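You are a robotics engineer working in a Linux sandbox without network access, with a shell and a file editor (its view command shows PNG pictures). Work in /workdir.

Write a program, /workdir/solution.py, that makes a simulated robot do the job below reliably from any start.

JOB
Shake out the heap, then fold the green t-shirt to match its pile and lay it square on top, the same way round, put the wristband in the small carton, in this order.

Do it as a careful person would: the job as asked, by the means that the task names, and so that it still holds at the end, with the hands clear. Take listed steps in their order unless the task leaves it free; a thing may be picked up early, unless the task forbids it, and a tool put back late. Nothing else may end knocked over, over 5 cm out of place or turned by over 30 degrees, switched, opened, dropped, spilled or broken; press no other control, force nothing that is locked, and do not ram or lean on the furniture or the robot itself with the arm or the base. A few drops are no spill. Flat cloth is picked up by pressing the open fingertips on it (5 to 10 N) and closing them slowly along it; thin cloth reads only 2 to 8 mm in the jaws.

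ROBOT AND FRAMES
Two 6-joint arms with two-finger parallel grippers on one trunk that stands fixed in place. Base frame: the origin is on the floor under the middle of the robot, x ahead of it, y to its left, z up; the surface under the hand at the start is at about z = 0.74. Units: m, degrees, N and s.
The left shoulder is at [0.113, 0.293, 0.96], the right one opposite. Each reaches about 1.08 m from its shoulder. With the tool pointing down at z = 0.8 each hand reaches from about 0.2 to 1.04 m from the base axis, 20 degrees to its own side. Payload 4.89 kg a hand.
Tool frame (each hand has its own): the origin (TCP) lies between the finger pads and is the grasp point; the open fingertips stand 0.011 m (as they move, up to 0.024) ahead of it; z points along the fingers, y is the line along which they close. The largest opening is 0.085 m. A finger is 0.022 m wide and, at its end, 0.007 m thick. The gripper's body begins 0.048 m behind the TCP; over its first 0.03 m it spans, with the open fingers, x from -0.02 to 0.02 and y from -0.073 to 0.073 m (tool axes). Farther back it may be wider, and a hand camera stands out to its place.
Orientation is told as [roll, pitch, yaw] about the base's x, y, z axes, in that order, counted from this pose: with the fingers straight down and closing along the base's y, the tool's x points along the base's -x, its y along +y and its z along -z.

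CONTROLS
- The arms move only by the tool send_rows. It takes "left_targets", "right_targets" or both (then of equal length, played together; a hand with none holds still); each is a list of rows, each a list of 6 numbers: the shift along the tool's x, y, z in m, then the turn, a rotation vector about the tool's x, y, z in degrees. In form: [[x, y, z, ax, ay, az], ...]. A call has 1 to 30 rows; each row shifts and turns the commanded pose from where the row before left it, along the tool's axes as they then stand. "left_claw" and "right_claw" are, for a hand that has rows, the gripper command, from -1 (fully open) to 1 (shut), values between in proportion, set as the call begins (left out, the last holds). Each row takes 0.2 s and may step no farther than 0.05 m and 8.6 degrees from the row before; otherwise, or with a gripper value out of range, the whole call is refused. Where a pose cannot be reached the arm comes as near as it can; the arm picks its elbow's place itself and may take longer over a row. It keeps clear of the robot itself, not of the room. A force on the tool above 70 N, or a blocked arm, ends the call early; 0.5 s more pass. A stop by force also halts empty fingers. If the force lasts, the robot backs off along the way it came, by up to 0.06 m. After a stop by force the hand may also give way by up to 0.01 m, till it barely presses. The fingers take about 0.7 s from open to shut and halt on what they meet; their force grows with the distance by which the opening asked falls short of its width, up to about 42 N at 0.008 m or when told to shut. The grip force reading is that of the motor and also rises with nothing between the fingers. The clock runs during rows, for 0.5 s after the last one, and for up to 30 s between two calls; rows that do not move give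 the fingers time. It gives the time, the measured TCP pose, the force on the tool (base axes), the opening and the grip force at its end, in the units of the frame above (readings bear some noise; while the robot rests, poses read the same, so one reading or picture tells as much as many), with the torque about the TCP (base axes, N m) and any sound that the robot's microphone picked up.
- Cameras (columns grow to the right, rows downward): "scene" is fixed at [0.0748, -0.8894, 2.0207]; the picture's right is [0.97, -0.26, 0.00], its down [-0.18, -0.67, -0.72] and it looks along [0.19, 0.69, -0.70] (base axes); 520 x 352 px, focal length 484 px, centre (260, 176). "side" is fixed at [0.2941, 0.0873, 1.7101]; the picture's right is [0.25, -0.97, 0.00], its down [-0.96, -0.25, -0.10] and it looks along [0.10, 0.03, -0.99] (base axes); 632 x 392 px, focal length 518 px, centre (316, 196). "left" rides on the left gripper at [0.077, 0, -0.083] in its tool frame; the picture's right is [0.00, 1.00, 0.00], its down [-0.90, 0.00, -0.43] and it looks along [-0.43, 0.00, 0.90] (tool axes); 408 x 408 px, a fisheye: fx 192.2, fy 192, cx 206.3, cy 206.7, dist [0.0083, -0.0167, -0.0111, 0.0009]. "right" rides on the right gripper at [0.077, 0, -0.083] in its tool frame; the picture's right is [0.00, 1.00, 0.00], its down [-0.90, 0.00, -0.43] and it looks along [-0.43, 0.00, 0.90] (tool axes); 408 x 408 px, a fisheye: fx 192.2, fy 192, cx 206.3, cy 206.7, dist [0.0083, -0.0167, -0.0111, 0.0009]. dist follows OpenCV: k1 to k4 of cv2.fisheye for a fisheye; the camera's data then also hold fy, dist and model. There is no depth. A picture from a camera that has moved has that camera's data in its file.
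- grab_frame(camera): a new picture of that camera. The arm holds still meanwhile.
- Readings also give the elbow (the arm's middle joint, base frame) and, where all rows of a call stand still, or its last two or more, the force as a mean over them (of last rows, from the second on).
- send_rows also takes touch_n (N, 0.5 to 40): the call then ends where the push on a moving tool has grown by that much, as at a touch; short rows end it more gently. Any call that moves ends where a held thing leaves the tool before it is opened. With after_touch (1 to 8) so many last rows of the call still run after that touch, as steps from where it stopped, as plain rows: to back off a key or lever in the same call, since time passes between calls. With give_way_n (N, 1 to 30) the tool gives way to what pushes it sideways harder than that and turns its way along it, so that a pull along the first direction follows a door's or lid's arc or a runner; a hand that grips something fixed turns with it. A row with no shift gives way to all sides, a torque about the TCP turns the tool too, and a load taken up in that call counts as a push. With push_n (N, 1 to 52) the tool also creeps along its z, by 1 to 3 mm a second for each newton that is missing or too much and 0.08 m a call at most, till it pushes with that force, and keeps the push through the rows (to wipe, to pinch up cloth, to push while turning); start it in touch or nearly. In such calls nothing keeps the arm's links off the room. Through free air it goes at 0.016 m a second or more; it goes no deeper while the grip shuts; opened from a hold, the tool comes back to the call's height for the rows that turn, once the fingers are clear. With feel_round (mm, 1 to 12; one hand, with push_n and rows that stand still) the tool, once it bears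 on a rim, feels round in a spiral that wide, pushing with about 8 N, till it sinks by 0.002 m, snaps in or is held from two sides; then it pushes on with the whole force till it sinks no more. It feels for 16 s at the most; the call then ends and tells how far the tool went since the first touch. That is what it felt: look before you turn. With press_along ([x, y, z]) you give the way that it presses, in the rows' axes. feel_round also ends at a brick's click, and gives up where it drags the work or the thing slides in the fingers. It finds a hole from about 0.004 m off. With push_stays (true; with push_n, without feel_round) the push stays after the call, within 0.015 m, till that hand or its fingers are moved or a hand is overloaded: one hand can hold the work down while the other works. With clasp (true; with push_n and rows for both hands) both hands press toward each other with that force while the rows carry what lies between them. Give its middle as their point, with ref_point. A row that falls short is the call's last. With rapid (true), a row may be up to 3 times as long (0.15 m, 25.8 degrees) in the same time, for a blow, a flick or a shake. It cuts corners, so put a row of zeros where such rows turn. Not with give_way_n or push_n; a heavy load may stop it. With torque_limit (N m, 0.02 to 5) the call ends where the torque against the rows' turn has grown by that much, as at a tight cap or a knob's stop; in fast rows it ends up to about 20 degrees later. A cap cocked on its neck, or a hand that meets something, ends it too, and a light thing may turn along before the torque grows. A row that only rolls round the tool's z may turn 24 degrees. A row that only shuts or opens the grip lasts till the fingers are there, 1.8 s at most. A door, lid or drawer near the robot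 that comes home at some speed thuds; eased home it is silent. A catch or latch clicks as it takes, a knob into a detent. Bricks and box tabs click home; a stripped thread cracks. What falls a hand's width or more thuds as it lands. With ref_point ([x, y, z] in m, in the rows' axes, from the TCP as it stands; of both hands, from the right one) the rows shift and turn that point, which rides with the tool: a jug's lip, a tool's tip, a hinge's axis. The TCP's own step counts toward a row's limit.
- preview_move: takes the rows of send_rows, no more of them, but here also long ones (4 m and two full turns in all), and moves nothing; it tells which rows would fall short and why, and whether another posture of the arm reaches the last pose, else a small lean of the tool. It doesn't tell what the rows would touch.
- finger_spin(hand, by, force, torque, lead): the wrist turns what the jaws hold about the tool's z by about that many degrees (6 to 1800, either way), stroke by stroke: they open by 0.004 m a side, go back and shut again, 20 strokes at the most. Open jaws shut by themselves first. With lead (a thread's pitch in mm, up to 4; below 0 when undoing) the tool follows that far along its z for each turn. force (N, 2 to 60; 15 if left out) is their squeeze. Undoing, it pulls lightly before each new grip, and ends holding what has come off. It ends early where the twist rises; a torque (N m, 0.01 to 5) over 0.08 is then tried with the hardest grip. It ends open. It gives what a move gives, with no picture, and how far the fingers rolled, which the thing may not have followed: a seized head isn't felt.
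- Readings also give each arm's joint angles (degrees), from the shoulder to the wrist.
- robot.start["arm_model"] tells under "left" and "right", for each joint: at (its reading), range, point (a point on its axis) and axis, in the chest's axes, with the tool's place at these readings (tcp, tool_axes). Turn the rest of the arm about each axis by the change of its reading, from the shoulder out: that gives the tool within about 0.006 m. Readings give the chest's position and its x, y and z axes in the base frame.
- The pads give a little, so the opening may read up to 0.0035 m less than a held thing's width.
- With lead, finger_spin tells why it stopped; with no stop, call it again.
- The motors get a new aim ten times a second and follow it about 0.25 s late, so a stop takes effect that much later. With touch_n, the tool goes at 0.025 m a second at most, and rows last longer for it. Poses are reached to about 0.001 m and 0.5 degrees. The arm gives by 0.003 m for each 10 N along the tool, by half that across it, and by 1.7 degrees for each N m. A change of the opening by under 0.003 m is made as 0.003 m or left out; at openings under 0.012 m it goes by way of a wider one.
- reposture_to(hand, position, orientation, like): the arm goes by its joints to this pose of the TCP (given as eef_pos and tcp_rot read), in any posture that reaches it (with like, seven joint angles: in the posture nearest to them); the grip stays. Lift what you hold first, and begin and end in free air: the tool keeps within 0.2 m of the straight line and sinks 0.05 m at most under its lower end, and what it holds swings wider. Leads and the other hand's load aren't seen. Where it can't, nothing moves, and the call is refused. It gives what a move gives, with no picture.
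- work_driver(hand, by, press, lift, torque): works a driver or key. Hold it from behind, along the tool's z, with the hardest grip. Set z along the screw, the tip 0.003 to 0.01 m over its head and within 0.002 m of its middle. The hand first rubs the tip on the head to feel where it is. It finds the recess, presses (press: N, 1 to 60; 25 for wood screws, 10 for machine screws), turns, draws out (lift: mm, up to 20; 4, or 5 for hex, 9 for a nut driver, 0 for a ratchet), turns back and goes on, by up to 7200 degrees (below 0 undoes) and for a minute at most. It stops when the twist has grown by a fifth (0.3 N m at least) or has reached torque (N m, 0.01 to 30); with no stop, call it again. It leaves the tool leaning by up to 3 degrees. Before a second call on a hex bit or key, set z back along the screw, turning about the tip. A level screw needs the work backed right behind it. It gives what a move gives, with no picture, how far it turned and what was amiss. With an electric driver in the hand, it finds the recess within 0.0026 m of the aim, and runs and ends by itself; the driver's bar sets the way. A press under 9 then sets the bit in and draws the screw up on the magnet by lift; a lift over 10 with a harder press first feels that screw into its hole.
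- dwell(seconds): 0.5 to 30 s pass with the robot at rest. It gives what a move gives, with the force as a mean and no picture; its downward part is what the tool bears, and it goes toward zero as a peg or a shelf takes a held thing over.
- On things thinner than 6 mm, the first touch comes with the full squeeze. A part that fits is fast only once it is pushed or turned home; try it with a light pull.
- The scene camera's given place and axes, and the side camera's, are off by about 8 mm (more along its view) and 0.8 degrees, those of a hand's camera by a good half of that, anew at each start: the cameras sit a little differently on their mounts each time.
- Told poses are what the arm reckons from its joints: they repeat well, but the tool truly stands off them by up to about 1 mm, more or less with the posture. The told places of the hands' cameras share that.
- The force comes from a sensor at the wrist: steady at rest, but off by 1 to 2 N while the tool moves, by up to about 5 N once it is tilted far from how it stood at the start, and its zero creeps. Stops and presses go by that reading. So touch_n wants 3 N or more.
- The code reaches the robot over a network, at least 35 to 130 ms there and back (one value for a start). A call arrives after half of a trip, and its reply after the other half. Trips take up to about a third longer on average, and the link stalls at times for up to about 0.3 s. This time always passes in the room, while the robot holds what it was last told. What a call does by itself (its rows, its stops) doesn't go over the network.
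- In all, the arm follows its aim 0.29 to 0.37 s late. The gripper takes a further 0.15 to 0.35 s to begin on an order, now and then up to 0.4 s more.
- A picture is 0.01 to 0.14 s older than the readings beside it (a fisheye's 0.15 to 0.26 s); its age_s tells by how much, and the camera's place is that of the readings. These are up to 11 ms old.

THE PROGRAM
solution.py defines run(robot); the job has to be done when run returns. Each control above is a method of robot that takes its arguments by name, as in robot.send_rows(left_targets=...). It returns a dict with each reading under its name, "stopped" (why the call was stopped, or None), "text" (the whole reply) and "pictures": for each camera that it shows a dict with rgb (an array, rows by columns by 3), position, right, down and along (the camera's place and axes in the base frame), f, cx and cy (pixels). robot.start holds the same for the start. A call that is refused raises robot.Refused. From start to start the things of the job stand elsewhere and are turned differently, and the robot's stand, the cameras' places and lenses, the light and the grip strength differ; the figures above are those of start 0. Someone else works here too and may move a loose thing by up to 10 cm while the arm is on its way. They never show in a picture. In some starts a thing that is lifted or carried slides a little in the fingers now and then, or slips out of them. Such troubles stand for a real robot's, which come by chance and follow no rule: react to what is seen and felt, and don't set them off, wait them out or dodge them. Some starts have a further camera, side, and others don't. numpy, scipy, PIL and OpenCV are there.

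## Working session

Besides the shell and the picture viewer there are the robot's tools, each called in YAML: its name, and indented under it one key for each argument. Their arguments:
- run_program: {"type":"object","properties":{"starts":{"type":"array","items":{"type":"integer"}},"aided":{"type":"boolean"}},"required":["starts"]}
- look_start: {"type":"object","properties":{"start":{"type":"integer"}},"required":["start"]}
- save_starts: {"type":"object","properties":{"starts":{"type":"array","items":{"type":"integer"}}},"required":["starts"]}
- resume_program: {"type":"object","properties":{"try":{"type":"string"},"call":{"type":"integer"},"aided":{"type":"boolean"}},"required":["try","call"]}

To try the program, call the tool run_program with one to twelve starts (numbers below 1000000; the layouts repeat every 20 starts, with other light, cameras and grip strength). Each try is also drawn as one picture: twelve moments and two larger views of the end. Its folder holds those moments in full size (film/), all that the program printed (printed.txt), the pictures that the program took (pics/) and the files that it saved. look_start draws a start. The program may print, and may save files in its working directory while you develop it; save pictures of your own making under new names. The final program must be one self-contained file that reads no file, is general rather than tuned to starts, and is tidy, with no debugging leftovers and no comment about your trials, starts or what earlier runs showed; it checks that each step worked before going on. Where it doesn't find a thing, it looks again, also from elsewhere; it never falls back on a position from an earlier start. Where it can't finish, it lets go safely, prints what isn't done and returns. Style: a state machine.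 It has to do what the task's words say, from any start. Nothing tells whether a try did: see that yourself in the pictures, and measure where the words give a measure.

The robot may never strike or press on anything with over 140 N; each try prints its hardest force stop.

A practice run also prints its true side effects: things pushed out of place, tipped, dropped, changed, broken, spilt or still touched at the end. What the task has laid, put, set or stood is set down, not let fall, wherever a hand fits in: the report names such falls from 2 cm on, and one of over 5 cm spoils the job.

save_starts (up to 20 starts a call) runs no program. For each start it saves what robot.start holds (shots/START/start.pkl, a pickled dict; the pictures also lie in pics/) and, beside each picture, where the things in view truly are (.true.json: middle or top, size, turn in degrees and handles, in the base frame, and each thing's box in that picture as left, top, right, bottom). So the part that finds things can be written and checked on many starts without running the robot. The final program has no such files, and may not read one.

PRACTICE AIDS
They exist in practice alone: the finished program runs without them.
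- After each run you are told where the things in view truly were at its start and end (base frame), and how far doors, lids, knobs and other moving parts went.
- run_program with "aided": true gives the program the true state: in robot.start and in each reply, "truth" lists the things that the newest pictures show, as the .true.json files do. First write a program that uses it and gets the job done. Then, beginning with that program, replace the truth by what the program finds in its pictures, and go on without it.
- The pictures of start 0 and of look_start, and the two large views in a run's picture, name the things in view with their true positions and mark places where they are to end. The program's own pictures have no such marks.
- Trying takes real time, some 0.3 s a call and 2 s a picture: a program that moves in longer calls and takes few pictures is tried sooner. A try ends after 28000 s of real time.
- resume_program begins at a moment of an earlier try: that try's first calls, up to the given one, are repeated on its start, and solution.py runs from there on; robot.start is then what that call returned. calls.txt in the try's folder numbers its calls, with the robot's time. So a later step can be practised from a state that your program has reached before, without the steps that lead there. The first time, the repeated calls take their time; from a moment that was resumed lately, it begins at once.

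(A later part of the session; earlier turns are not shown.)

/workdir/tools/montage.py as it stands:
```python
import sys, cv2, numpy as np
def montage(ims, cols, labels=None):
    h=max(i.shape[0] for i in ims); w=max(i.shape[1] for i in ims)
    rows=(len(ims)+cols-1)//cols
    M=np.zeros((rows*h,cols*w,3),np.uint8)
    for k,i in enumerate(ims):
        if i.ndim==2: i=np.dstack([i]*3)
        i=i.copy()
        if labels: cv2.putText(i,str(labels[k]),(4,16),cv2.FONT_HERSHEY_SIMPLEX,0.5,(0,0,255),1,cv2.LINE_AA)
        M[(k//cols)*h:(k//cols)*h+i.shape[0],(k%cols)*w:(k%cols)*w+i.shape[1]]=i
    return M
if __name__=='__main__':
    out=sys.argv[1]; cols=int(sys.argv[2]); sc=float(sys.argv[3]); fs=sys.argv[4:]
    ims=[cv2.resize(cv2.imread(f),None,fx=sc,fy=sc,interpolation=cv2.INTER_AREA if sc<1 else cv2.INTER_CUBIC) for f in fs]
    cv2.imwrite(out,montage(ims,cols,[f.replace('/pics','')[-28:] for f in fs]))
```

```bash
cd /workdir && sed -n 272,380p src/60_job.py
```

```text
            return self.survey
        above = self.view
        arms.move(arms.shifted(["right"], [0.0, 0.17, 0.0]), step=FAST)
        top = height_between(above, self.look("right", 0.04), corners(self.pile, 0.8 * self.pile_size))
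        room.table = self.height_at("right", [room.near + 0.48, self.middle - 0.15], room.table)
        self.pile_top = max(top, room.table + LEAST_PILE)
        self.withdraw(*HANDS)
        say("room", vars(room), "middle", self.middle, "left", self.things[:, 1].min(), "pile top", top)  #DEV
        return self.assess

    def assess(self):
        """Looks how the t-shirt lies and chooses the next step toward having it flat and on its face."""
        self.find_pile()
        try:
            shirt = self.find_shirt()
            self.find_room(self.view)
        except Setback:
            if self.steps_done == 2:
                return self.inspect
            shirt = self.find_shirt("right")
        if self.clearance(shirt.outline).max() < 0.045:
            return self.unstack
        self.steps_done = 0
        frame, costs, shoulders = find_shoulders(shirt)
        face_up = len(print_of(self.view, shirt)) * CELL ** 2 > 0.0004
        known = shirt.area > 0.07 and abs(frame.angle) < 62 and (costs @ SHOULDER_WEIGHTS < 2.8 or body_line(shirt))
        self.draw(frame.world(traced(NECKLINE + [SEAM])[0]), print_of(self.view, shirt)[::20].reshape(-1, 2), name="a")  #DEV
        say("assess area %.3f" % shirt.area, "costs", costs.round(2), round(costs @ SHOULDER_WEIGHTS, 2), frame.origin.round(3), round(frame.angle), "face_up", face_up)  #DEV
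        if shirt.area > 0.14 and not face_up:
            self.layout = spread_layout(shirt, frame.origin)
            if self.layout.is_flat():
                self.sides, self.steps_done, self.spreads = [1, -1], 1, 2
                return self.fold_side
        if known and not face_up and self.spreads < 2:
            self.grips = {hand: (shirt.nearest(shoulder.world(mirrored(np.subtract(SEAM, COLLAR), SIDE[hand]))), shoulder.along)
                          for hand, shoulder in zip(HANDS, shoulders)}
            if self.clearance(np.array([point for point, _ in self.grips.values()])).min() > 0.025:
                return self.spread
        self.grips = {"right": self.loose_end(frame.world(mirrored([HEM, ARM], 1 if face_up else -1)) if known else [])}
        return self.shake

    def loose_end(self, wanted):
        """A far, sharp end of the cloth that the right hand can pinch: near a wanted point, else one not held last.

        Of two ends that are alike it takes the right one, from which the cloth hangs out along its diagonal."""
        shirt, outline = self.shirt, self.shirt.outline
        sharp = np.array([np.mean(shirt.distance(point + RING) > 0) for point in outline])
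        fresh = np.linalg.norm(outline[:, None] - self.held, axis=2).min(1, initial=1.0) > 0.12
        merit = np.linalg.norm(outline - shirt.centre, axis=1) + 0.15 * sharp - 0.25 * outline[:, 1]
        merit += fresh + 8 * (self.clearance(outline) > 0.045)
        for point, reach, worth in zip(wanted, (0.11, 0.05), (4, 2)):
            merit += worth * (np.linalg.norm(outline - point, axis=1) < reach)
        for _ in range(6):
            point = outline[np.argmax(merit)]
            poses = self.pinch_poses({"right": (point, shirt.inward(point))}, AHEAD)
            if self.arms.can({"left": self.aside()}, *descent(poses, 0.11), margin=0.015):
                break
            merit[np.linalg.norm(outline - point, axis=1) < 0.06] -= 20
        return point, shirt.inward(point)

    def shake(self):
        """Takes the heap by one end and shakes it out.

        Whether the cloth will come to lie on its face depends on which of its sides the right hand takes."""
        self.arms.move({"left": self.aside()}, step=FAST)
        self.held = np.vstack([self.held, self.grips["right"][0]])
        self.pinch(self.grips, opening=PINCH, inset=0.01)
        return self.shake_and_draw()

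    def unstack(self):
        """Takes a t-shirt that does not lie well on the pile off again, to begin anew."""
        self.arms.move({"left": self.aside()}, step=FAST)
        self.pinch({"right": (self.pile.world([0.02, 0.0]), self.pile.along)}, {"right": -60.0}, opening=PINCH,
                   height=self.pile_top - self.room.table + 0.008)
        return self.shake_and_draw()

    def pull_apart(self):
        """Takes the end that hung lowest in the other hand, and lays the cloth down taut."""
        arms, room = self.arms, self.room
        self.pinch(self.grips)
        span = np.linalg.norm(arms.position("left") - arms.position("right")) + 0.01
        y, high = self.middle - 0.03, room.table + 0.42
        centre = np.array([room.front + 0.20, y])
        arms.move(arms.shifted(HANDS, 0.15 * UP), self.abreast(centre, high, span, AHEAD))
        span = self.stretch(centre, high, span, AHEAD, 0.58)
        arms.move(self.abreast([room.front + 0.11, y], high - 0.04, span, AHEAD), {"rows": 1},
                  self.abreast([room.front + 0.44, y], room.table + 0.07, span, AHEAD),
                  self.abreast([room.front + 0.50, y], room.table + 0.035, span, AHEAD))
        self.held = np.array([arms.position(hand)[:2] for hand in HANDS])
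        self.release(*HANDS)
        return self.assess

    def spread(self):
        """Takes the t-shirt by its shoulders, shakes it and lays it out on its face, the collar near."""
        arms, room = self.arms, self.room
        self.spreads += 1
        line = self.grips["left"][0] - self.grips["right"][0]
        turned = wrap(bearing(line) - 90)
        self.pinch(self.grips, {hand: INWARD[hand] + turned for hand in HANDS})
        self.held = np.zeros((0, 2))
        centre, high, span = np.array([room.near + 0.33, self.middle]), room.table + 0.5, np.linalg.norm(line) - 0.01
        arms.move(arms.shifted(HANDS, 0.12 * UP), self.abreast(centre, high - 0.2, span, INWARD, turned=turned / 2),
                  self.abreast(centre, high, span, INWARD))
        span = self.stretch(centre, high, span, INWARD, span + 0.08)
        say("span", round(span, 3), round(np.linalg.norm(line), 3))  #DEV
        stations = []
        for swing in (0.05, -0.05, 0.05, 0.0):
            stations += [dict(self.abreast(centre + [swing, 0], high - abs(swing), span, INWARD), step=0.13), {"rows": 1}]
        arms.move(*stations, {"rows": 3})
```

```bash
cd /workdir && cat src/20_motion.py src/15_dev.py src/55_exp.py
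```

```text
# -------------------------------------------------------------------- motion

class Setback(Exception):
    """A step did not go as planned; the hands let go and the table is looked at anew."""


class Room:
    """What the arms have to keep clear of. The edges are filled in from a picture."""

    def __init__(self):
        self.table = 0.74
        self.near, self.far, self.left = 0.18, 0.98, 0.68

    @property
    def front(self):
        """Where the part of the table begins that the hands can work on."""
        return max(self.near, 0.24)

    def admits(self, balls):
        x, y, z, radius = balls.T
        under_shelf = (x + radius > self.far - SHELF_DEPTH) & (z + radius > self.table + SHELF_HEIGHT)
        at_wall = (x + radius > self.far) | (y + radius > self.left + 0.015)
        return not np.any(under_shelf | at_wall | (x - radius < -FREE_BEHIND))


class Kinematics:
    """One arm, from the model that the robot gives of itself."""

    def __init__(self, model, chest):
        joints = [k for k, (low, high) in enumerate(model["range"]) if high > low]
        self.home, self.limits, self.points, self.axes = (
            np.array(model[key], float)[joints] for key in ("at", "range", "point", "axis"))
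        self.joints = joints
        self.points += chest
        self.tcp, self.tool = np.array(model["tcp"]) + chest, np.array(model["tool_axes"]).T

    def forward(self, angles):
        turns = Rotation.from_rotvec(self.axes * np.radians(angles - self.home)[:, None]).as_matrix()
        axes, shift, points, lines = np.eye(3), np.zeros(3), [], []
        for point, line, step in zip(self.points, self.axes, turns):
            points.append(axes @ point + shift)
            lines.append(axes @ line)
            shift, axes = shift + axes @ (point - step @ point), axes @ step
        return axes @ self.tcp + shift, axes @ self.tool, np.array(points), np.array(lines)

    def solve(self, position, axes, angles, bends=(12.0, 162.0)):
        """Joint angles for a pose, with the arm neither fully stretched nor fully folded, or None."""
        for _ in range(30):
            tcp, now, points, lines = self.forward(angles)
            error = np.r_[position - tcp, 0.3 * Rotation.from_matrix(axes @ now.T).as_rotvec()]
            if np.linalg.norm(error) < 0.001:
                return angles if bends[0] < angles[2] < bends[1] else None
            rates = np.r_[np.cross(lines, tcp - points).T, 0.3 * lines.T]
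            step = np.degrees(rates.T @ np.linalg.solve(rates @ rates.T + 1e-4 * np.eye(6), error))
            angles = np.clip(angles + step * min(1, 30 / np.abs(step).max()), *self.limits.T)
        return None

    def balls(self, angles, spare=0.0):
        """Balls (x, y, z, radius) that cover the arm from the upper arm to the fingertips, its bulky parts with some to spare."""
        tcp, axes, points, _ = self.forward(angles)
        ahead, side = axes[:, 2], unit((points[1] - points[0]) * [1, 1, 0])
        wrist, elbow = tcp - 0.242 * ahead, points[2] + 0.131 * side
        links = [(points[1], elbow, 0.055 + spare), (elbow, points[2], 0.062 + spare), (points[2], points[3], 0.045),
                 (points[3] + 0.02 * unit(points[3] - points[4]), points[4], 0.045),
                 (points[4], wrist, 0.045), (wrist - 0.02 * ahead, tcp - 0.1 * ahead, 0.043),
                 (tcp - 0.07 * ahead - 0.035 * axes[:, 1], tcp - 0.07 * ahead + 0.035 * axes[:, 1], 0.025 + spare),
                 (tcp, tcp - 0.07 * ahead, 0.015), (tcp - 0.1 * ahead, tcp - 0.09 * ahead + 0.08 * axes[:, 0], 0.02)]
        share = np.linspace(0, 1, 8)[:, None]
        return np.vstack([np.c_[a + share * (b - a), np.full(8, radius)] for a, b, radius in links])


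def descent(poses, height):
    """The stations that come down to poses from that far above them, slowly at the end."""
    return [dict({hand: (position + above * UP, axes) for hand, (position, axes) in poses.items()}, step=step)
            for above, step in ((height, FAST), (0.02, 0.048), (0.0, 0.01))]


class Arms:
    """Both arms, moved by poses (position, axes) in the base frame."""

    def __init__(self, robot, room):
        self.robot, self.room, self.reading = robot, room, robot.start
        model = robot.start["arm_model"]  #FINAL
        model = robot.start.get("arm_model") or ARM_MODEL  #DEV
        self.arm = {h: Kinematics(model[h], np.array(robot.start["chest position"])) for h in HANDS}
        self.pose = {h: self.measured(h) for h in HANDS}
        self.gripping, self.settled = set(), True
        self.t0, self.calls = time.time(), 0  #DEV

    def measured(self, hand):
        axes = Rotation.from_euler("xyz", self.reading[hand + "_tcp_rot"], degrees=True).as_matrix()
        return np.array(self.reading[hand + "_eef_pos"], float), axes @ TOOL_DOWN

    def position(self, hand):
        return self.pose[hand][0]

    def axes(self, hand):
        return self.pose[hand][1]

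    def opening(self, hand):
        return self.reading[hand + "_gripper_width"]

    def force(self, hand):
        return np.array(self.reading[hand + "_contact_force"], float)

    def angles(self, hand):
        return np.array(self.reading[hand + "_joint angles"], float)[self.arm[hand].joints]

    def holds(self, hand):
        return hand in self.gripping and self.opening(hand) > 0.00015

    def admits(self, hand, pose):
        angles = self.arm[hand].solve(*pose, self.arm[hand].home * [0, 1, 1, 1, 1, 0], bends=(20.0, 157.0))
        return angles is not None and self.room.admits(self.arm[hand].balls(angles))

    def eased(self, hand, position, axes, way=None, headroom=(0.0,)):
        """The pose, leant about the fingertips as far as reach and room ask: along way, else toward the left wall."""
        for way in (self.outward(hand, position) if way is None else way, heading(90)):
            for lean in sorted(range(-30, 61, 5), key=lambda lean: abs(lean - 1)):
                tilted = leant(axes, way, lean)
                place = position + TIP * (axes - tilted)[:, 2]
                if all(self.admits(hand, (place + above * UP, tilted)) for above in headroom):
                    return place, tilted
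        return position, axes

    def outward(self, hand, point):
        return unit(np.asarray(point)[:2] - self.arm[hand].points[0, :2])

    def plan(self, stations, step, turn_step):
        """One pose for each row and hand. A station names poses by hand, and may set step or rows."""
        paths = {h: [self.pose[h]] for h in HANDS if any(h in station for station in stations)}
        for station in stations:
            legs = {}
            for hand, path in paths.items():
                position, axes = station.get(hand, path[-1])
                legs[hand] = position - path[-1][0], Rotation.from_matrix(path[-1][1].T @ axes).as_rotvec()
            rows = int(np.ceil(max([station.get("rows", 1)] + [
                max(np.linalg.norm(shift) / station.get("step", step), np.degrees(np.linalg.norm(spin)) / turn_step)
                for shift, spin in legs.values()])))
            for hand, (shift, spin) in legs.items():
                position, axes = paths[hand][-1]
                paths[hand] += [(position + shift * k / rows, axes @ Rotation.from_rotvec(spin * k / rows).as_matrix())
                                for k in range(1, rows + 1)]
        return paths

    def objection(self, paths, margin=0.005):
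        """Why the paths can't be gone, or None."""
        angles = {h: self.angles(h) for h in HANDS}
        for k in range(1, len(next(iter(paths.values())))):
            for hand, path in paths.items():
                angles[hand] = self.arm[hand].solve(*path[k], angles[hand])
                if angles[hand] is None:
                    return f"the {hand} hand can't reach {np.round(path[k][0], 2)}"
                if not self.room.admits(self.arm[hand].balls(angles[hand])):
                    return f"the {hand} arm would meet the room at {np.round(path[k][0], 2)}"
            a, b = (self.arm[hand].balls(angles[hand], spare=0.016) for hand in HANDS)
            if (np.linalg.norm(a[:, None, :3] - b[None, :, :3], axis=2) - a[:, None, 3] - b[None, :, 3]).min() < margin:
                return "the arms would meet"
        return None

    def can(self, *stations, margin=0.005):
        return self.objection(self.plan(stations, 0.05, 12.0), margin) is None

    def move(self, *stations, step=0.048, jaws=None, **options):
        """Goes through the stations. True if it was stopped by the touch that was asked for."""
        rapid = max(station.get("step", step) for station in stations) > 0.05
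        paths = self.plan(stations, step, 16.0 if rapid else 8.4)
        objection = self.objection(paths)
        if objection:
            raise Setback(objection)
        if rapid:
            options["rapid"] = True
        for hand, opening in (jaws or {}).items():
            options[hand + "_claw"] = 1 - 2 * opening / MAX_OPENING
        for first in range(0, len(next(iter(paths.values()))) - 1, 30):
            pieces = {hand: path[first:first + 31] for hand, path in paths.items()}
            rows = {hand + "_targets": [[*map(float, a.T @ (q - p)),
                                         *map(float, Rotation.from_matrix(a.T @ b).as_rotvec(degrees=True))]
                                        for (p, a), (q, b) in zip(piece, piece[1:])]
                    for hand, piece in pieces.items()}
            self.reading, self.settled = self.robot.send_rows(**rows, **options), False
            self.pose.update({hand: piece[-1] for hand, piece in pieces.items()})
            self.log(pieces)  #DEV
            stop = self.reading["stopped"]
            short = any(np.linalg.norm(self.measured(h)[0] - self.position(h)) > 0.02 for h in pieces)
            if stop or short:
                self.pose.update({hand: self.measured(hand) for hand in pieces})
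                if "touch_n" in options and stop:
                    return True
                say(self.reading["text"])  #DEV
                raise Setback(stop or "an arm fell short")
        return False

    def set_jaws(self, hands, opening, gripping=False):
        self.gripping = self.gripping | set(hands) if gripping else self.gripping - set(hands)
        self.move({hand: self.pose[hand] for hand in hands}, jaws={hand: opening for hand in hands})

    def shifted(self, hands, by):
        return {hand: self.eased(hand, self.position(hand) + by, self.axes(hand)) for hand in hands}

    def picture(self, hand):
        """A picture from a hand's camera, once the arm has come to rest."""
        if not self.settled:
            self.robot.dwell(seconds=0.5)
            self.calls += 1  #DEV
        self.settled = True
        reply = self.robot.grab_frame(camera=hand)
        self.truth = reply.get("truth"); self.calls += 1  #DEV
        return reply["pictures"][hand]

    def log(self, hands):  #DEV
        r = self.reading; self.calls += 1  #DEV
        say("    #%d t%.1f r%.0f" % (self.calls, r["time_s"], time.time() - self.t0), *["%s %s %s w%.1f F%s" % (h[0], np.round(r[h + "_eef_pos"], 3).tolist(), [round(v) for v in r[h + "_tcp_rot"]], 1000 * self.opening(h), [round(v) for v in self.force(h)]) for h in hands], r["stopped"] or "", *[x for x in r["text"].split("\n") if ":" not in x])  #DEV


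ARM_MODEL = {'left': {'at': [-22.56, -27.4, 0.0, 123.3, 95.87, 89.98, -22.54], 'range': [[-170.0, 170.0], [-95.0, 112.0], [0.0, 0.0], [2.0, 164.0], [-66.0, 273.0], [-170.0, 170.0], [-175.0, 175.0]], 'point': [[0.06, 0.42, 0.0], [0.113, 0.2926, 0.0], [0.113, 0.2926, 0.0], [-0.1179, 0.3385, 0.3773], [0.2421, 0.4881, 0.3371], [0.2909, 0.3708, 0.3371], [0.3832, 0.4091, 0.237]], 'axis': [[0.0, 0.0, -1.0], [-0.3837, 0.9235, 0.0], [0.0, 0.0, 0.0], [-0.3837, 0.9235, 0.0], [0.3837, -0.9235, 0.0], [0.9235, 0.3837, -0.0005], [0.0003, 0.0005, 1.0]], 'slides': [False, False, False, False, False, False, False], 'tcp': [0.3832, 0.4091, 0.095], 'tool_axes': [[-1.0, -0.0004, 0.0003], [-0.0004, 1.0, -0.0005], [-0.0003, -0.0005, -1.0]]}, 'right': {'at': [22.91, 16.59, 0.0, 90.71, 107.36, 90.0, 22.92], 'range': [[-170.0, 170.0], [-95.0, 112.0], [0.0, 0.0], [2.0, 164.0], [-66.0, 273.0], [-170.0, 170.0], [-175.0, 175.0]], 'point': [[0.06, -0.42, 0.0], [0.0063, -0.2929, 0.0], [0.0063, -0.2929, 0.0], [0.169, -0.3663, 0.4073], [0.5138, -0.2206, 0.2908], [0.4644, -0.1036, 0.2908], [0.5566, -0.0647, 0.1909]], 'axis': [[0.0, 0.0, 1.0], [-0.3893, 0.9211, 0.0], [0.0, 0.0, 0.0], [-0.3893, 0.9211, 0.0], [0.3893, -0.9211, 0.0], [-0.9211, -0.3893, -0.0011], [0.001, 0.0004, -1.0]], 'slides': [False, False, False, False, False, False, False], 'tcp': [0.5567, -0.0646, 0.0488], 'tool_axes': [[-1.0, 0.0002, -0.001], [0.0002, 1.0, 0.0004], [0.001, 0.0004, -1.0]]}}  #DEV
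LAYOUTS = [[0.3832, 0.4091, 1.0549], [0.3897, 0.4027, 1.0241], [0.4582, 0.323, 1.0887], [0.459, 0.3215, 1.0991], [0.4316, 0.3576, 1.1061], [0.3797, 0.4126, 1.0722], [0.3986, 0.3938, 1.1127], [0.4005, 0.3921, 1.0831], [0.4692, 0.3652, 1.0887], [0.3862, 0.407, 1.0261], [0.4207, 0.3701, 1.0473], [0.4431, 0.4112, 1.0912], [0.4031, 0.3894, 1.0558], [0.3678, 0.4954, 1.0465], [0.3945, 0.3979, 1.0675], [0.3753, 0.4172, 1.0678], [0.412, 0.3797, 1.0277], [0.4893, 0.3888, 1.0689], [0.4342, 0.3543, 1.0527], [0.5193, 0.371, 1.0295]]  #DEV
RESUME_FROM, RESUME_STATE, STOP_AFTER = "", None, None  #DEV
TIME_CAP = 400  #DEV
def variant(number, resumed):  #DEV
    import os, json  #DEV
    if resumed:  #DEV
        names = sorted(os.listdir("/workdir/tmp/queue"))  #DEV
        if not names: return {}  #DEV
        chosen = json.load(open("/workdir/tmp/queue/" + names[0])); os.remove("/workdir/tmp/queue/" + names[0])  #DEV
        return chosen  #DEV
    return json.load(open("/workdir/tmp/variants.json")).get(str(number), {})  #DEV
```

```bash
cd /workdir && cat src/30_vision.py src/40_shirt.py src/50_things.py
```

```text
# -------------------------------------------------------------------- vision

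CELL = 0.002
X_FAR, X_NEAR, Y_LEFT, Y_RIGHT = 1.14, 0.12, 0.72, -0.82
GRID = np.stack(np.meshgrid(np.arange(X_FAR, X_NEAR, -CELL), np.arange(Y_LEFT, Y_RIGHT, -CELL),
                            indexing="ij"), -1).astype(np.float32)
RING = 0.035 * np.array([heading(angle) for angle in range(0, 360, 10)])


def to_cell(points):
    points = np.asarray(points, float)
    return np.stack([(Y_LEFT - points[..., 1]) / CELL, (X_FAR - points[..., 0]) / CELL], -1)


def from_cell(cells):
    cells = np.asarray(cells, float)
    return np.stack([X_FAR - cells[..., 1] * CELL, Y_LEFT - cells[..., 0] * CELL], -1)


def sample(image, points):
    cells = to_cell(points)
    return ndimage.map_coordinates(image, [cells[..., 1], cells[..., 0]], order=1, mode="nearest")


def filled(polygon):
    mask = np.zeros(GRID.shape[:2], np.uint8)
    cv2.fillPoly(mask, [np.round(to_cell(polygon) * 16).astype(np.int32)], 1, shift=4)
    return mask > 0


def disc(radius):
    size = 2 * int(round(radius / CELL)) + 1
    return cv2.getStructuringElement(cv2.MORPH_ELLIPSE, (size, size))


def grown(mask, by):
    grow = cv2.dilate if by > 0 else cv2.erode
    return grow(mask.astype(np.uint8), disc(abs(by))) > 0


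def patches(mask, least_area):
    """The connected parts of a mask, holes filled, largest first."""
    contours, _ = cv2.findContours(mask.astype(np.uint8), cv2.RETR_EXTERNAL, cv2.CHAIN_APPROX_NONE)
    contours = [c for c in contours if cv2.contourArea(c) * CELL ** 2 >= least_area]
    return [Patch(c) for c in sorted(contours, key=cv2.contourArea, reverse=True)]


class Patch:
    """A region of the table, as a mask and as an outline."""

    def __init__(self, contour):
        mask = np.zeros(GRID.shape[:2], np.uint8)
        cv2.drawContours(mask, [contour], -1, 1, cv2.FILLED)
        self.mask = mask > 0
        self.points = GRID[self.mask].astype(float)
        self.area = len(self.points) * CELL ** 2
        self.centre = self.points.mean(0)
        line = ndimage.gaussian_filter1d(from_cell(contour[:, 0]), 1.0, axis=0, mode="wrap")
        self.outline = resample(np.vstack([line, line[:1]]), 0.003)[:-1]
        self._distance = None

    def distance(self, points):
        """Signed distance to the outline, negative inside."""
        if self._distance is None:
            inside = self.mask.astype(np.uint8)
            field = (cv2.distanceTransform(1 - inside, cv2.DIST_L2, 5)
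                     - cv2.distanceTransform(inside, cv2.DIST_L2, 5))
            self._distance = cv2.GaussianBlur((field - 0.5 * np.sign(field)) * CELL, (0, 0), 0.8)
        return sample(self._distance, points)

    def inward(self, point, reach=0.035):
        """The direction from a point of the outline into the region."""
        near = self.points[np.linalg.norm(self.points - point, axis=1) < reach]
        return unit((near.mean(0) if len(near) else self.centre) - point)

    def nearest(self, point):
        return self.outline[np.argmin(np.linalg.norm(self.outline - point, axis=1))]


def project(camera, points):
    """Picture columns and rows of points of the base frame, and whether they are in view."""
    axes = np.array([camera["right"], camera["down"], camera["along"]], np.float32)
    x, y, z = np.moveaxis((points - np.asarray(camera["position"], np.float32)) @ axes.T, -1, 0)
    radius = np.hypot(x, y) + 1e-9
    angle = np.arctan2(radius, z)
    k1, k2, k3, k4 = (float(k) for k in camera["dist"])
    square = angle * angle
    scale = angle * (1 + square * (k1 + square * (k2 + square * (k3 + square * k4)))) / radius
    return camera["cx"] + camera["f"] * scale * x, camera["cy"] + camera["fy"] * scale * y, angle < 1.07


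class TopView:
    """A hand camera's picture, drawn from straight above on a level plane."""

    def __init__(self, camera, z):
        self.camera, self.z = camera, z
        self.eye = np.asarray(camera["position"], float)
        column, row, self.seen = project(camera, np.dstack([GRID, np.full(GRID.shape[:2], z, np.float32)]))
        picture = np.asarray(camera["rgb"], np.float32)
        self.rgb = cv2.remap(picture, column.astype(np.float32), row.astype(np.float32), cv2.INTER_LINEAR)
        self.rgb *= self.seen[..., None]
        colours = self.rgb[::6, ::6][self.seen[::6, ::6]]
        pale = colours[np.ptp(colours, axis=1) < 0.35 * colours.max(1)]
        bright = pale[pale.sum(1) >= np.percentile(pale.sum(1), 40)]
        self.colour = cv2.GaussianBlur(self.rgb / np.median(bright, axis=0).astype(np.float32), (0, 0), 0.7)
        self.red, self.green, self.blue = np.moveaxis(self.colour, -1, 0)

    def cloth(self):
        tint = (self.green - self.red) / (self.green + 0.04)
        mask = (tint > 0.22) & (self.green - self.blue > 0.1 * self.green + 0.01) & (self.green > 0.07)
        return cv2.morphologyEx(mask.astype(np.uint8), cv2.MORPH_OPEN, disc(CELL)) > 0

    def raised(self, points, z):
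        """Where points of this view truly lie if they are at the height z."""
        return self.eye[:2] + (np.asarray(points) - self.eye[:2]) * (self.eye[2] - z) / (self.eye[2] - self.z)

    def lowered(self, points, z):
        """Where points at the height z show in this view."""
        return self.eye[:2] + (np.asarray(points) - self.eye[:2]) * (self.eye[2] - self.z) / (self.eye[2] - z)

    def behind(self, centre, radius):
        """The part of this view that a ball hides."""
        rays = np.dstack([GRID, np.full(GRID.shape[:2], self.z)]) - self.eye
        return np.linalg.norm(np.cross(rays, centre - self.eye), axis=2) < radius * np.linalg.norm(rays, axis=2)


# ------------------------------------------------------------- shirt outline

# Half of the flat shirt, from the middle of the collar's top: across, and along toward the hem.
NECK, COLLAR, SEAM, ARM = (0.0, 0.016), (0.055, 0.0), (0.145, 0.050), (0.190, 0.076)
CUFF_TOP, CUFF_LOW, ARMPIT, HEM = (0.259, 0.129), (0.208, 0.199), (0.168, 0.186), (0.168, 0.472)
NECKLINE = [NECK, (0.022, 0.014), (0.042, 0.008), COLLAR]
SHOULDER_WEIGHTS = np.array([3.0, 1.0, 1.0])     # of the misfits of the neckline and the two shoulders


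def mirrored(points, side=-1.0):
    return np.asarray(points, float) * [side, 1.0]


def traced(half, spacing=0.008):
    """Points and outward normals along a piece of the outline and its mirror image."""
    line = resample(np.vstack([mirrored(half)[:0:-1], half]), spacing)
    tangent = np.gradient(line, axis=0)
    tangent /= np.linalg.norm(tangent, axis=1, keepdims=True)
    return line, np.stack([tangent[:, 1], -tangent[:, 0]], 1)


def snapped(patch, frame, points, slack=0.006, rounds=12):
    """The frame moved so that the given own points come onto the patch's outline."""
    for _ in range(rounds):
        world = frame.world(points)
        gap = patch.distance(world)
        slope = np.stack([patch.distance(world + d) - patch.distance(world - d)
                          for d in np.eye(2) * CELL], 1) / (2 * CELL)
        arm = world - frame.origin
        rows = np.c_[slope, arm[:, 0] * slope[:, 1] - arm[:, 1] * slope[:, 0]]
        weighted = rows.T / (1 + (gap / slack) ** 2) ** 2
        step = -np.linalg.solve(weighted @ rows + np.diag([0.3, 0.3, 0.003]), weighted @ gap)
        frame = Frame(frame.origin + step[:2], frame.angle + np.degrees(step[2]))
    return frame


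def misfit(patch, world, normals, gap=0.02, angle=30.0):
    """0 for a point that lies on the outline and faces its way, 1 for one that is off by gap or by angle."""
    slope = [patch.distance(world + 0.004 * d) - patch.distance(world - 0.004 * d)
             for d in (normals[..., ::-1] * [-1, 1], normals)]
    return np.minimum(np.abs(patch.distance(world)) / gap + np.abs(np.degrees(np.arctan2(*slope))) / angle, 1.0)


def find_shoulders(patch):
    """The frame in which collar and shoulders best fit the outline, and the misfit of the three."""
    points, normals = traced(NECKLINE + [SEAM, ARM])
    parts = [np.abs(points[:, 0]) < 0.065, points[:, 0] >= 0.065, points[:, 0] <= -0.065]

    def rate(costs):
        return np.stack([costs[..., part].mean(-1) for part in parts], -1)

    def turned(vectors, angle):
        c, s = np.cos(angle)[..., None], np.sin(angle)[..., None]
        return np.stack([vectors[:, 1] * c - vectors[:, 0] * s, vectors[:, 1] * s + vectors[:, 0] * c], -1)

    line = patch.outline
    chord = (np.roll(line, -12, 0) - np.roll(line, 12, 0))[::2]
    angles = np.arctan2(chord[:, 1], chord[:, 0]) + np.pi / 2
    inward = np.c_[np.cos(angles), np.sin(angles)]
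    angles += np.pi * (patch.distance(line[::2] + 0.01 * inward) > patch.distance(line[::2] - 0.01 * inward))
    angles = (angles[:, None] + np.radians([-16, -8, 0, 8, 16])).ravel()
    origins = np.repeat(line[::2], 5, 0) - NECK[1] * np.c_[np.cos(angles), np.sin(angles)]
    coarse = rate(misfit(patch, origins[:, None] + turned(points, angles), turned(normals, angles), 0.04, 60.0))
    rank, body, best = 2 * coarse[:, 0] + coarse[:, 1:].min(1) + 0.5 * coarse[:, 1:].max(1), body_line(patch), None
    if body:
        across, along = body.own(origins).T
        rank += 9 * ((np.abs(across) > 0.025) | (along > 0) | (np.abs(wrap(np.degrees(angles) - body.angle)) > 15))
    for k in np.argsort(rank)[:16]:
        frame = snapped(patch, Frame(origins[k], np.degrees(angles[k])), points)
        costs = [misfit(patch, frame.world(points[parts[0]]), frame.world(normals[parts[0]]) - frame.origin).mean()]
        grips = []
        for side, part in ((1, parts[1]), (-1, parts[2])):
            hinge = mirrored(COLLAR, side)
            swung = [Frame(frame.world(hinge), frame.angle + swing) for swing in range(-15, 16, 3)]
            fits = [misfit(patch, f.world(points[part] - hinge), f.world(normals[part]) - f.origin).mean()
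                    for f in swung]
            costs.append(min(fits))
            grips.append(swung[int(np.argmin(fits))])
        if best is None or costs @ SHOULDER_WEIGHTS < best[1] @ SHOULDER_WEIGHTS:
            best = frame, np.array(costs), grips
    return best


class Layout:
    """A t-shirt's outline in a frame that heads from the collar to the hem."""

    def __init__(self, patch, frame):
        self.patch, self.frame = patch, frame
        self.points, self.outline = frame.own(patch.points), frame.own(patch.outline)
        self.size = np.ptp(self.outline, axis=0)

    def edge(self, side, along):
        """How far out the cloth reaches on one side, at a distance from the collar."""
        near = self.outline[np.abs(self.outline[:, 1] - along) < 0.006, 0]
        return float(np.max(side * near)) if len(near) else 0.0

    def end(self, across, way=1.0):
        """Where the cloth ends toward the hem, or toward the collar, at a distance from the middle."""
        near = self.outline[np.abs(self.outline[:, 0] - across) < 0.006, 1]
        return way * float(np.max(way * near)) if len(near) else 0.0

    def middles(self, alongs):
        """Points halfway between the two sides."""
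        return np.array([[(self.edge(1, along) - self.edge(-1, along)) / 2, along] for along in alongs])

    def reaches(self):
        """How far a folded t-shirt's four edges lie from the origin, for the most part and at the farthest."""
        along = np.linspace(-0.08, 0.08, 17)
        usual = [np.median([way * self.end(a, way) if axis else self.edge(way, a) for a in along])
                 for way in (1, -1) for axis in (0, 1)]
        return np.array(usual), np.r_[self.outline.max(0), -self.outline.min(0)]

    def sleeve(self, side):
        """The share of a sleeve that lies outside the body."""
        shape = np.array([(0.18, 0.07), CUFF_TOP, CUFF_LOW, (0.18, 0.19)], np.float32)
        out = (side * self.points[:, 0] > 0.18) & (self.points[:, 1] < 0.24)
        return out.sum() * CELL ** 2 / cv2.contourArea(shape)

    def is_flat(self):
        """Whether the t-shirt has its full width and length, with both sleeves out."""
        halves = np.array([[self.edge(side, along) for side in (1, -1)] for along in (0.24, 0.34, 0.44)])
        top = np.vstack([mirrored([SEAM, COLLAR]), [NECK, COLLAR, SEAM]])
        length = np.median([self.end(across) for across in top[:, 0]])
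        length -= np.mean([self.end(across, -1) - along for across, along in top])
        say("flat?", round(self.frame.angle), np.round(halves.ravel(), 3), round(length - HEM[1], 3), np.round([self.sleeve(1), self.sleeve(-1)], 2))  #DEV
        return (abs(self.frame.angle) < 20 and np.abs(halves - HEM[0]).max() < 0.02 and halves.sum(1).min() > 0.315
                and length > HEM[1] - 0.013 and min(self.sleeve(1), self.sleeve(-1)) > 0.55)

    def cuff(self, side):
        """The outermost point of a sleeve."""
        line = self.outline[self.outline[:, 1] < 0.24]
        reach = side * line[:, 0]
        return self.patch.nearest(self.frame.world(line[reach > reach.max() - 0.008].mean(0)))


def spread_layout(patch, collar):
    """The layout of a t-shirt that lies spread out, along the line from its collar to the middle of its lower half."""
    layout = Layout(patch, Frame(collar, bearing(patch.centre - collar)))
    middle = layout.frame.world(layout.middles(np.linspace(0.28, 0.42, 8)).mean(0))
    return Layout(patch, Frame(collar, bearing(middle - collar)))


def centred(patch, frame, alongs):
    """The layout along the line that runs halfway between the two sides, at these distances from a frame's origin."""
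    middles = Layout(patch, frame).middles(alongs)
    slope, offset = np.polyfit(middles[:, 1], middles[:, 0], 1)
    return Layout(patch, Frame(frame.world([offset, 0.0]), frame.angle + np.degrees(np.arctan(slope))))


def body_line(patch):
    """The middle line of a t-shirt whose lower half lies at its full width and points away, else None."""
    alongs = np.linspace(0.0, 0.16, 9)
    layout = centred(patch, centred(patch, Frame(patch.centre, 0.0), alongs).frame, alongs)
    widths = np.array([layout.edge(1, along) + layout.edge(-1, along) for along in alongs])
    return layout.frame if np.abs(widths - 2 * HEM[0]).max() < 0.025 else None


def folded_layout(patch):
    """The layout of a t-shirt with its sides folded in, from its middle and along its middle line."""
    frame, size = boxed(patch.outline)
    return centred(patch, frame, np.linspace(0.05 - size[1] / 2, size[1] / 2 - 0.03, 12))


# ------------------------------------------------------ table, pile and carton

def table_edges(view):
    """The near and the left edge of the table, from the steps in brightness."""
    grey = np.where(view.seen & ~grown(view.cloth(), 0.01), np.log(view.blue + 0.1), np.inf)
    xs, ys = GRID[:, 0, 0], GRID[0, :, 1]

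    def drops(lines):
        counts = np.isfinite(lines).sum(1)
        profile = np.where(counts > 20, np.sort(lines, 1)[np.arange(len(lines)), counts // 3], np.nan)
        return np.nan_to_num(np.roll(profile, 3) - np.roll(profile, -3))

    step = drops(grey[:, np.abs(ys - view.eye[1]) < 0.3]) * ((xs > 0.14) & (xs < 0.36))
    first = np.argmax(step > 0.5 * step.max())
    near = float(xs[first + np.argmax(step[first:first + 6])])
    step = -drops(grey[(xs > near + 0.02) & (xs < near + 0.4)].T) * ((ys > 0.45) & (ys < 0.7))
    return near, float(ys[np.argmax(step)])


def boxed(points):
    """The smallest rectangle round points: a frame at its middle that heads away, and its sizes."""
    centre, size, angle = cv2.minAreaRect(np.asarray(points, np.float32))
    frame = Frame(centre, wrap(angle, 90.0))
    return frame, np.ptp(frame.own(points), axis=0)


def corners(frame, size):
    return frame.world(np.array([[1, 1], [-1, 1], [-1, -1], [1, -1]]) * np.asarray(size) / 2)


def band_mask(view):
    warm = np.minimum(view.red, view.green)
    mask = (view.blue < 0.55 * warm) & (view.green > 0.78 * view.red) & (view.red > 0.85 * view.green) & (warm > 0.12)
    return cv2.morphologyEx(mask.astype(np.uint8), cv2.MORPH_CLOSE, disc(0.008)) > 0


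def carton_mask(view):
    return ((view.green < 0.82 * view.red) & (view.blue < 0.68 * view.red) & (view.green > 0.45 * view.red)
            & (view.red > 0.12))


def print_of(view, patch):
    """The points of the pale print that lie within a patch of cloth."""
    pale = view.red > 0.5 * (np.median(view.red[patch.mask]) + np.median(view.red[grown(patch.mask, 0.03) & ~patch.mask]))
    return GRID[pale & grown(patch.mask, -0.012)].astype(float)


def height_between(first, second, region):
    """The height of a level, patterned region, from two views of it."""
    points = GRID[filled(region)].astype(float)
    heights = first.z + np.arange(-0.05, 0.06, 0.001)
    own = sample(first.red, points)
    scores = [np.corrcoef(own, sample(second.red, second.lowered(first.raised(points, z), z)))[0, 1] for z in heights]
    return float(heights[np.argmax(scores)])
```

```bash
cd /workdir && cat tmp/t31.py
```

```text
# replay assess on the pictures of earlier runs
import sys,os,glob,pickle,re; sys.path.insert(0,'/workdir/tools')
from mock import *
from montage import montage
globals().update(G)
os.chdir('/workdir/tmp/mock'); ims=[];lab=[]
mode=sys.argv[1]
for run in sys.argv[2:]:
  for d in sorted(glob.glob(f'/workdir/runs/{run}_*'),key=lambda d:int(d.split('start')[1])):
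    L=open(d+'/log.txt').read().split('\n'); S=[(k,l.split()[1],int(l.split()[-1])) for k,l in enumerate(L) if l.startswith('==')]
    P=dict(zip([int(l.split()[0]) for l in open(d+'/calls.txt') if 'grab_frame' in l],[f for f in sorted(glob.glob(d+'/pics/*.png')) if '/000_' not in f]))
    for i,(k,n,c) in enumerate(S[:-1]):
        if n!='assess' or S[i-1][1] not in mode.split(','): continue
        c2=S[i+1][2]; f=P.get(c2,'')
        if 'left' not in f: continue
        key=pickle.load(open(d+'/ck_%03d.pkl'%c2,'rb'))
        m=Mock(10,[f]); J=Job(m); vars(J.room).update(key[3]); vars(J).update({k: Frame(*v[1:]) if isinstance(v, tuple) and isinstance(v[0], str) else v for k, v in key[4].items()})
        J.arms.move({h:J.look_pose(h) for h in HANDS},step=FAST); J.find_pile=lambda:True; marks=[]; J.draw=lambda *a,**k:marks.extend(a); J.spreads=0
        open('log.txt','w'); nxt=J.assess().__name__; log=open('log.txt').read().split('\n')
        npr=len(print_of(J.view,J.shirt))
        tag=d.split('/')[-1].replace('start','')+' %d'%c2
        if nxt!=S[i+1][1] or 0<npr<=100: print(tag,S[i-1][1],'was',S[i+1][1],'now',nxt,npr,*[l for l in log if l.startswith(('assess','flat'))])
        if nxt!=S[i+1][1] or (nxt=='shake' and mode=='pull_apart'):
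            im=np.clip(J.view.colour[:,:,::-1]*200,0,255).astype('u1').copy()
            for p in to_cell(marks[0]): cv2.circle(im,tuple(int(v) for v in p),1,(0,0,255),-1)
            if nxt!='fold_side':
              for p,_ in J.grips.values(): cv2.circle(im,tuple(int(v) for v in to_cell(p)),6,(255,0,255),-1)
            ims.append(cv2.resize(im[110:470,200:640],None,fx=0.5,fy=0.5,interpolation=cv2.INTER_AREA)); lab.append(tag+' '+nxt[:3])
cv2.imwrite('/workdir/tmp/m%s.png'%mode[0],montage(ims,9,lab)); print(len(ims))
```

```bash
cd /workdir && sed -i 's/+ 0.15 \* sharp - 0.25/+ 0.6 * sharp - 0.25/; s/\* CELL \*\* 2 > 0.0004$/* CELL ** 2 > 0.00008/; s/SHOULDER_WEIGHTS < 2.8 or/SHOULDER_WEIGHTS < 2.6 or/' src/60_job.py && grep -n "0.6 \* sharp\|0.00008\|< 2.6" src/60_job.py && python tools/build.py && time python tmp/t31.py pull_apart 032
```

```text
296:        face_up = len(print_of(self.view, shirt)) * CELL ** 2 > 0.00008
297:        known = shirt.area > 0.07 and abs(frame.angle) < 62 and (costs @ SHOULDER_WEIGHTS < 2.6 or body_line(shirt))
320:        merit = np.linalg.norm(outline - shirt.centre, axis=1) + 0.6 * sharp - 0.25 * outline[:, 1]
1279 lines
032_101 165 pull_apart was shake now spread 0 assess area 0.103 costs [0.59 0.25 0.42] 2.44 [0.536 0.056] -38 face_up False
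032_101 221 pull_apart was shake now spread 0 assess area 0.115 costs [0.5  0.39 0.63] 2.53 [ 0.465 -0.167] 25 face_up False
032_104 70 pull_apart was shake now spread 0 assess area 0.114 costs [0.5  0.48 0.6 ] 2.58 [ 0.464 -0.179] 26 face_up False
032_113 165 pull_apart was shake now spread 0 assess area 0.124 costs [0.58 0.28 0.42] 2.44 [0.525 0.177] -41 face_up False
032_116 49 pull_apart was shake now shake 22 assess area 0.084 costs [0.65 0.6  0.91] 3.45 [ 0.781 -0.126] 188 face_up True
52
real	0m11.689s
user	0m11.715s
sys	0m0.287s
```

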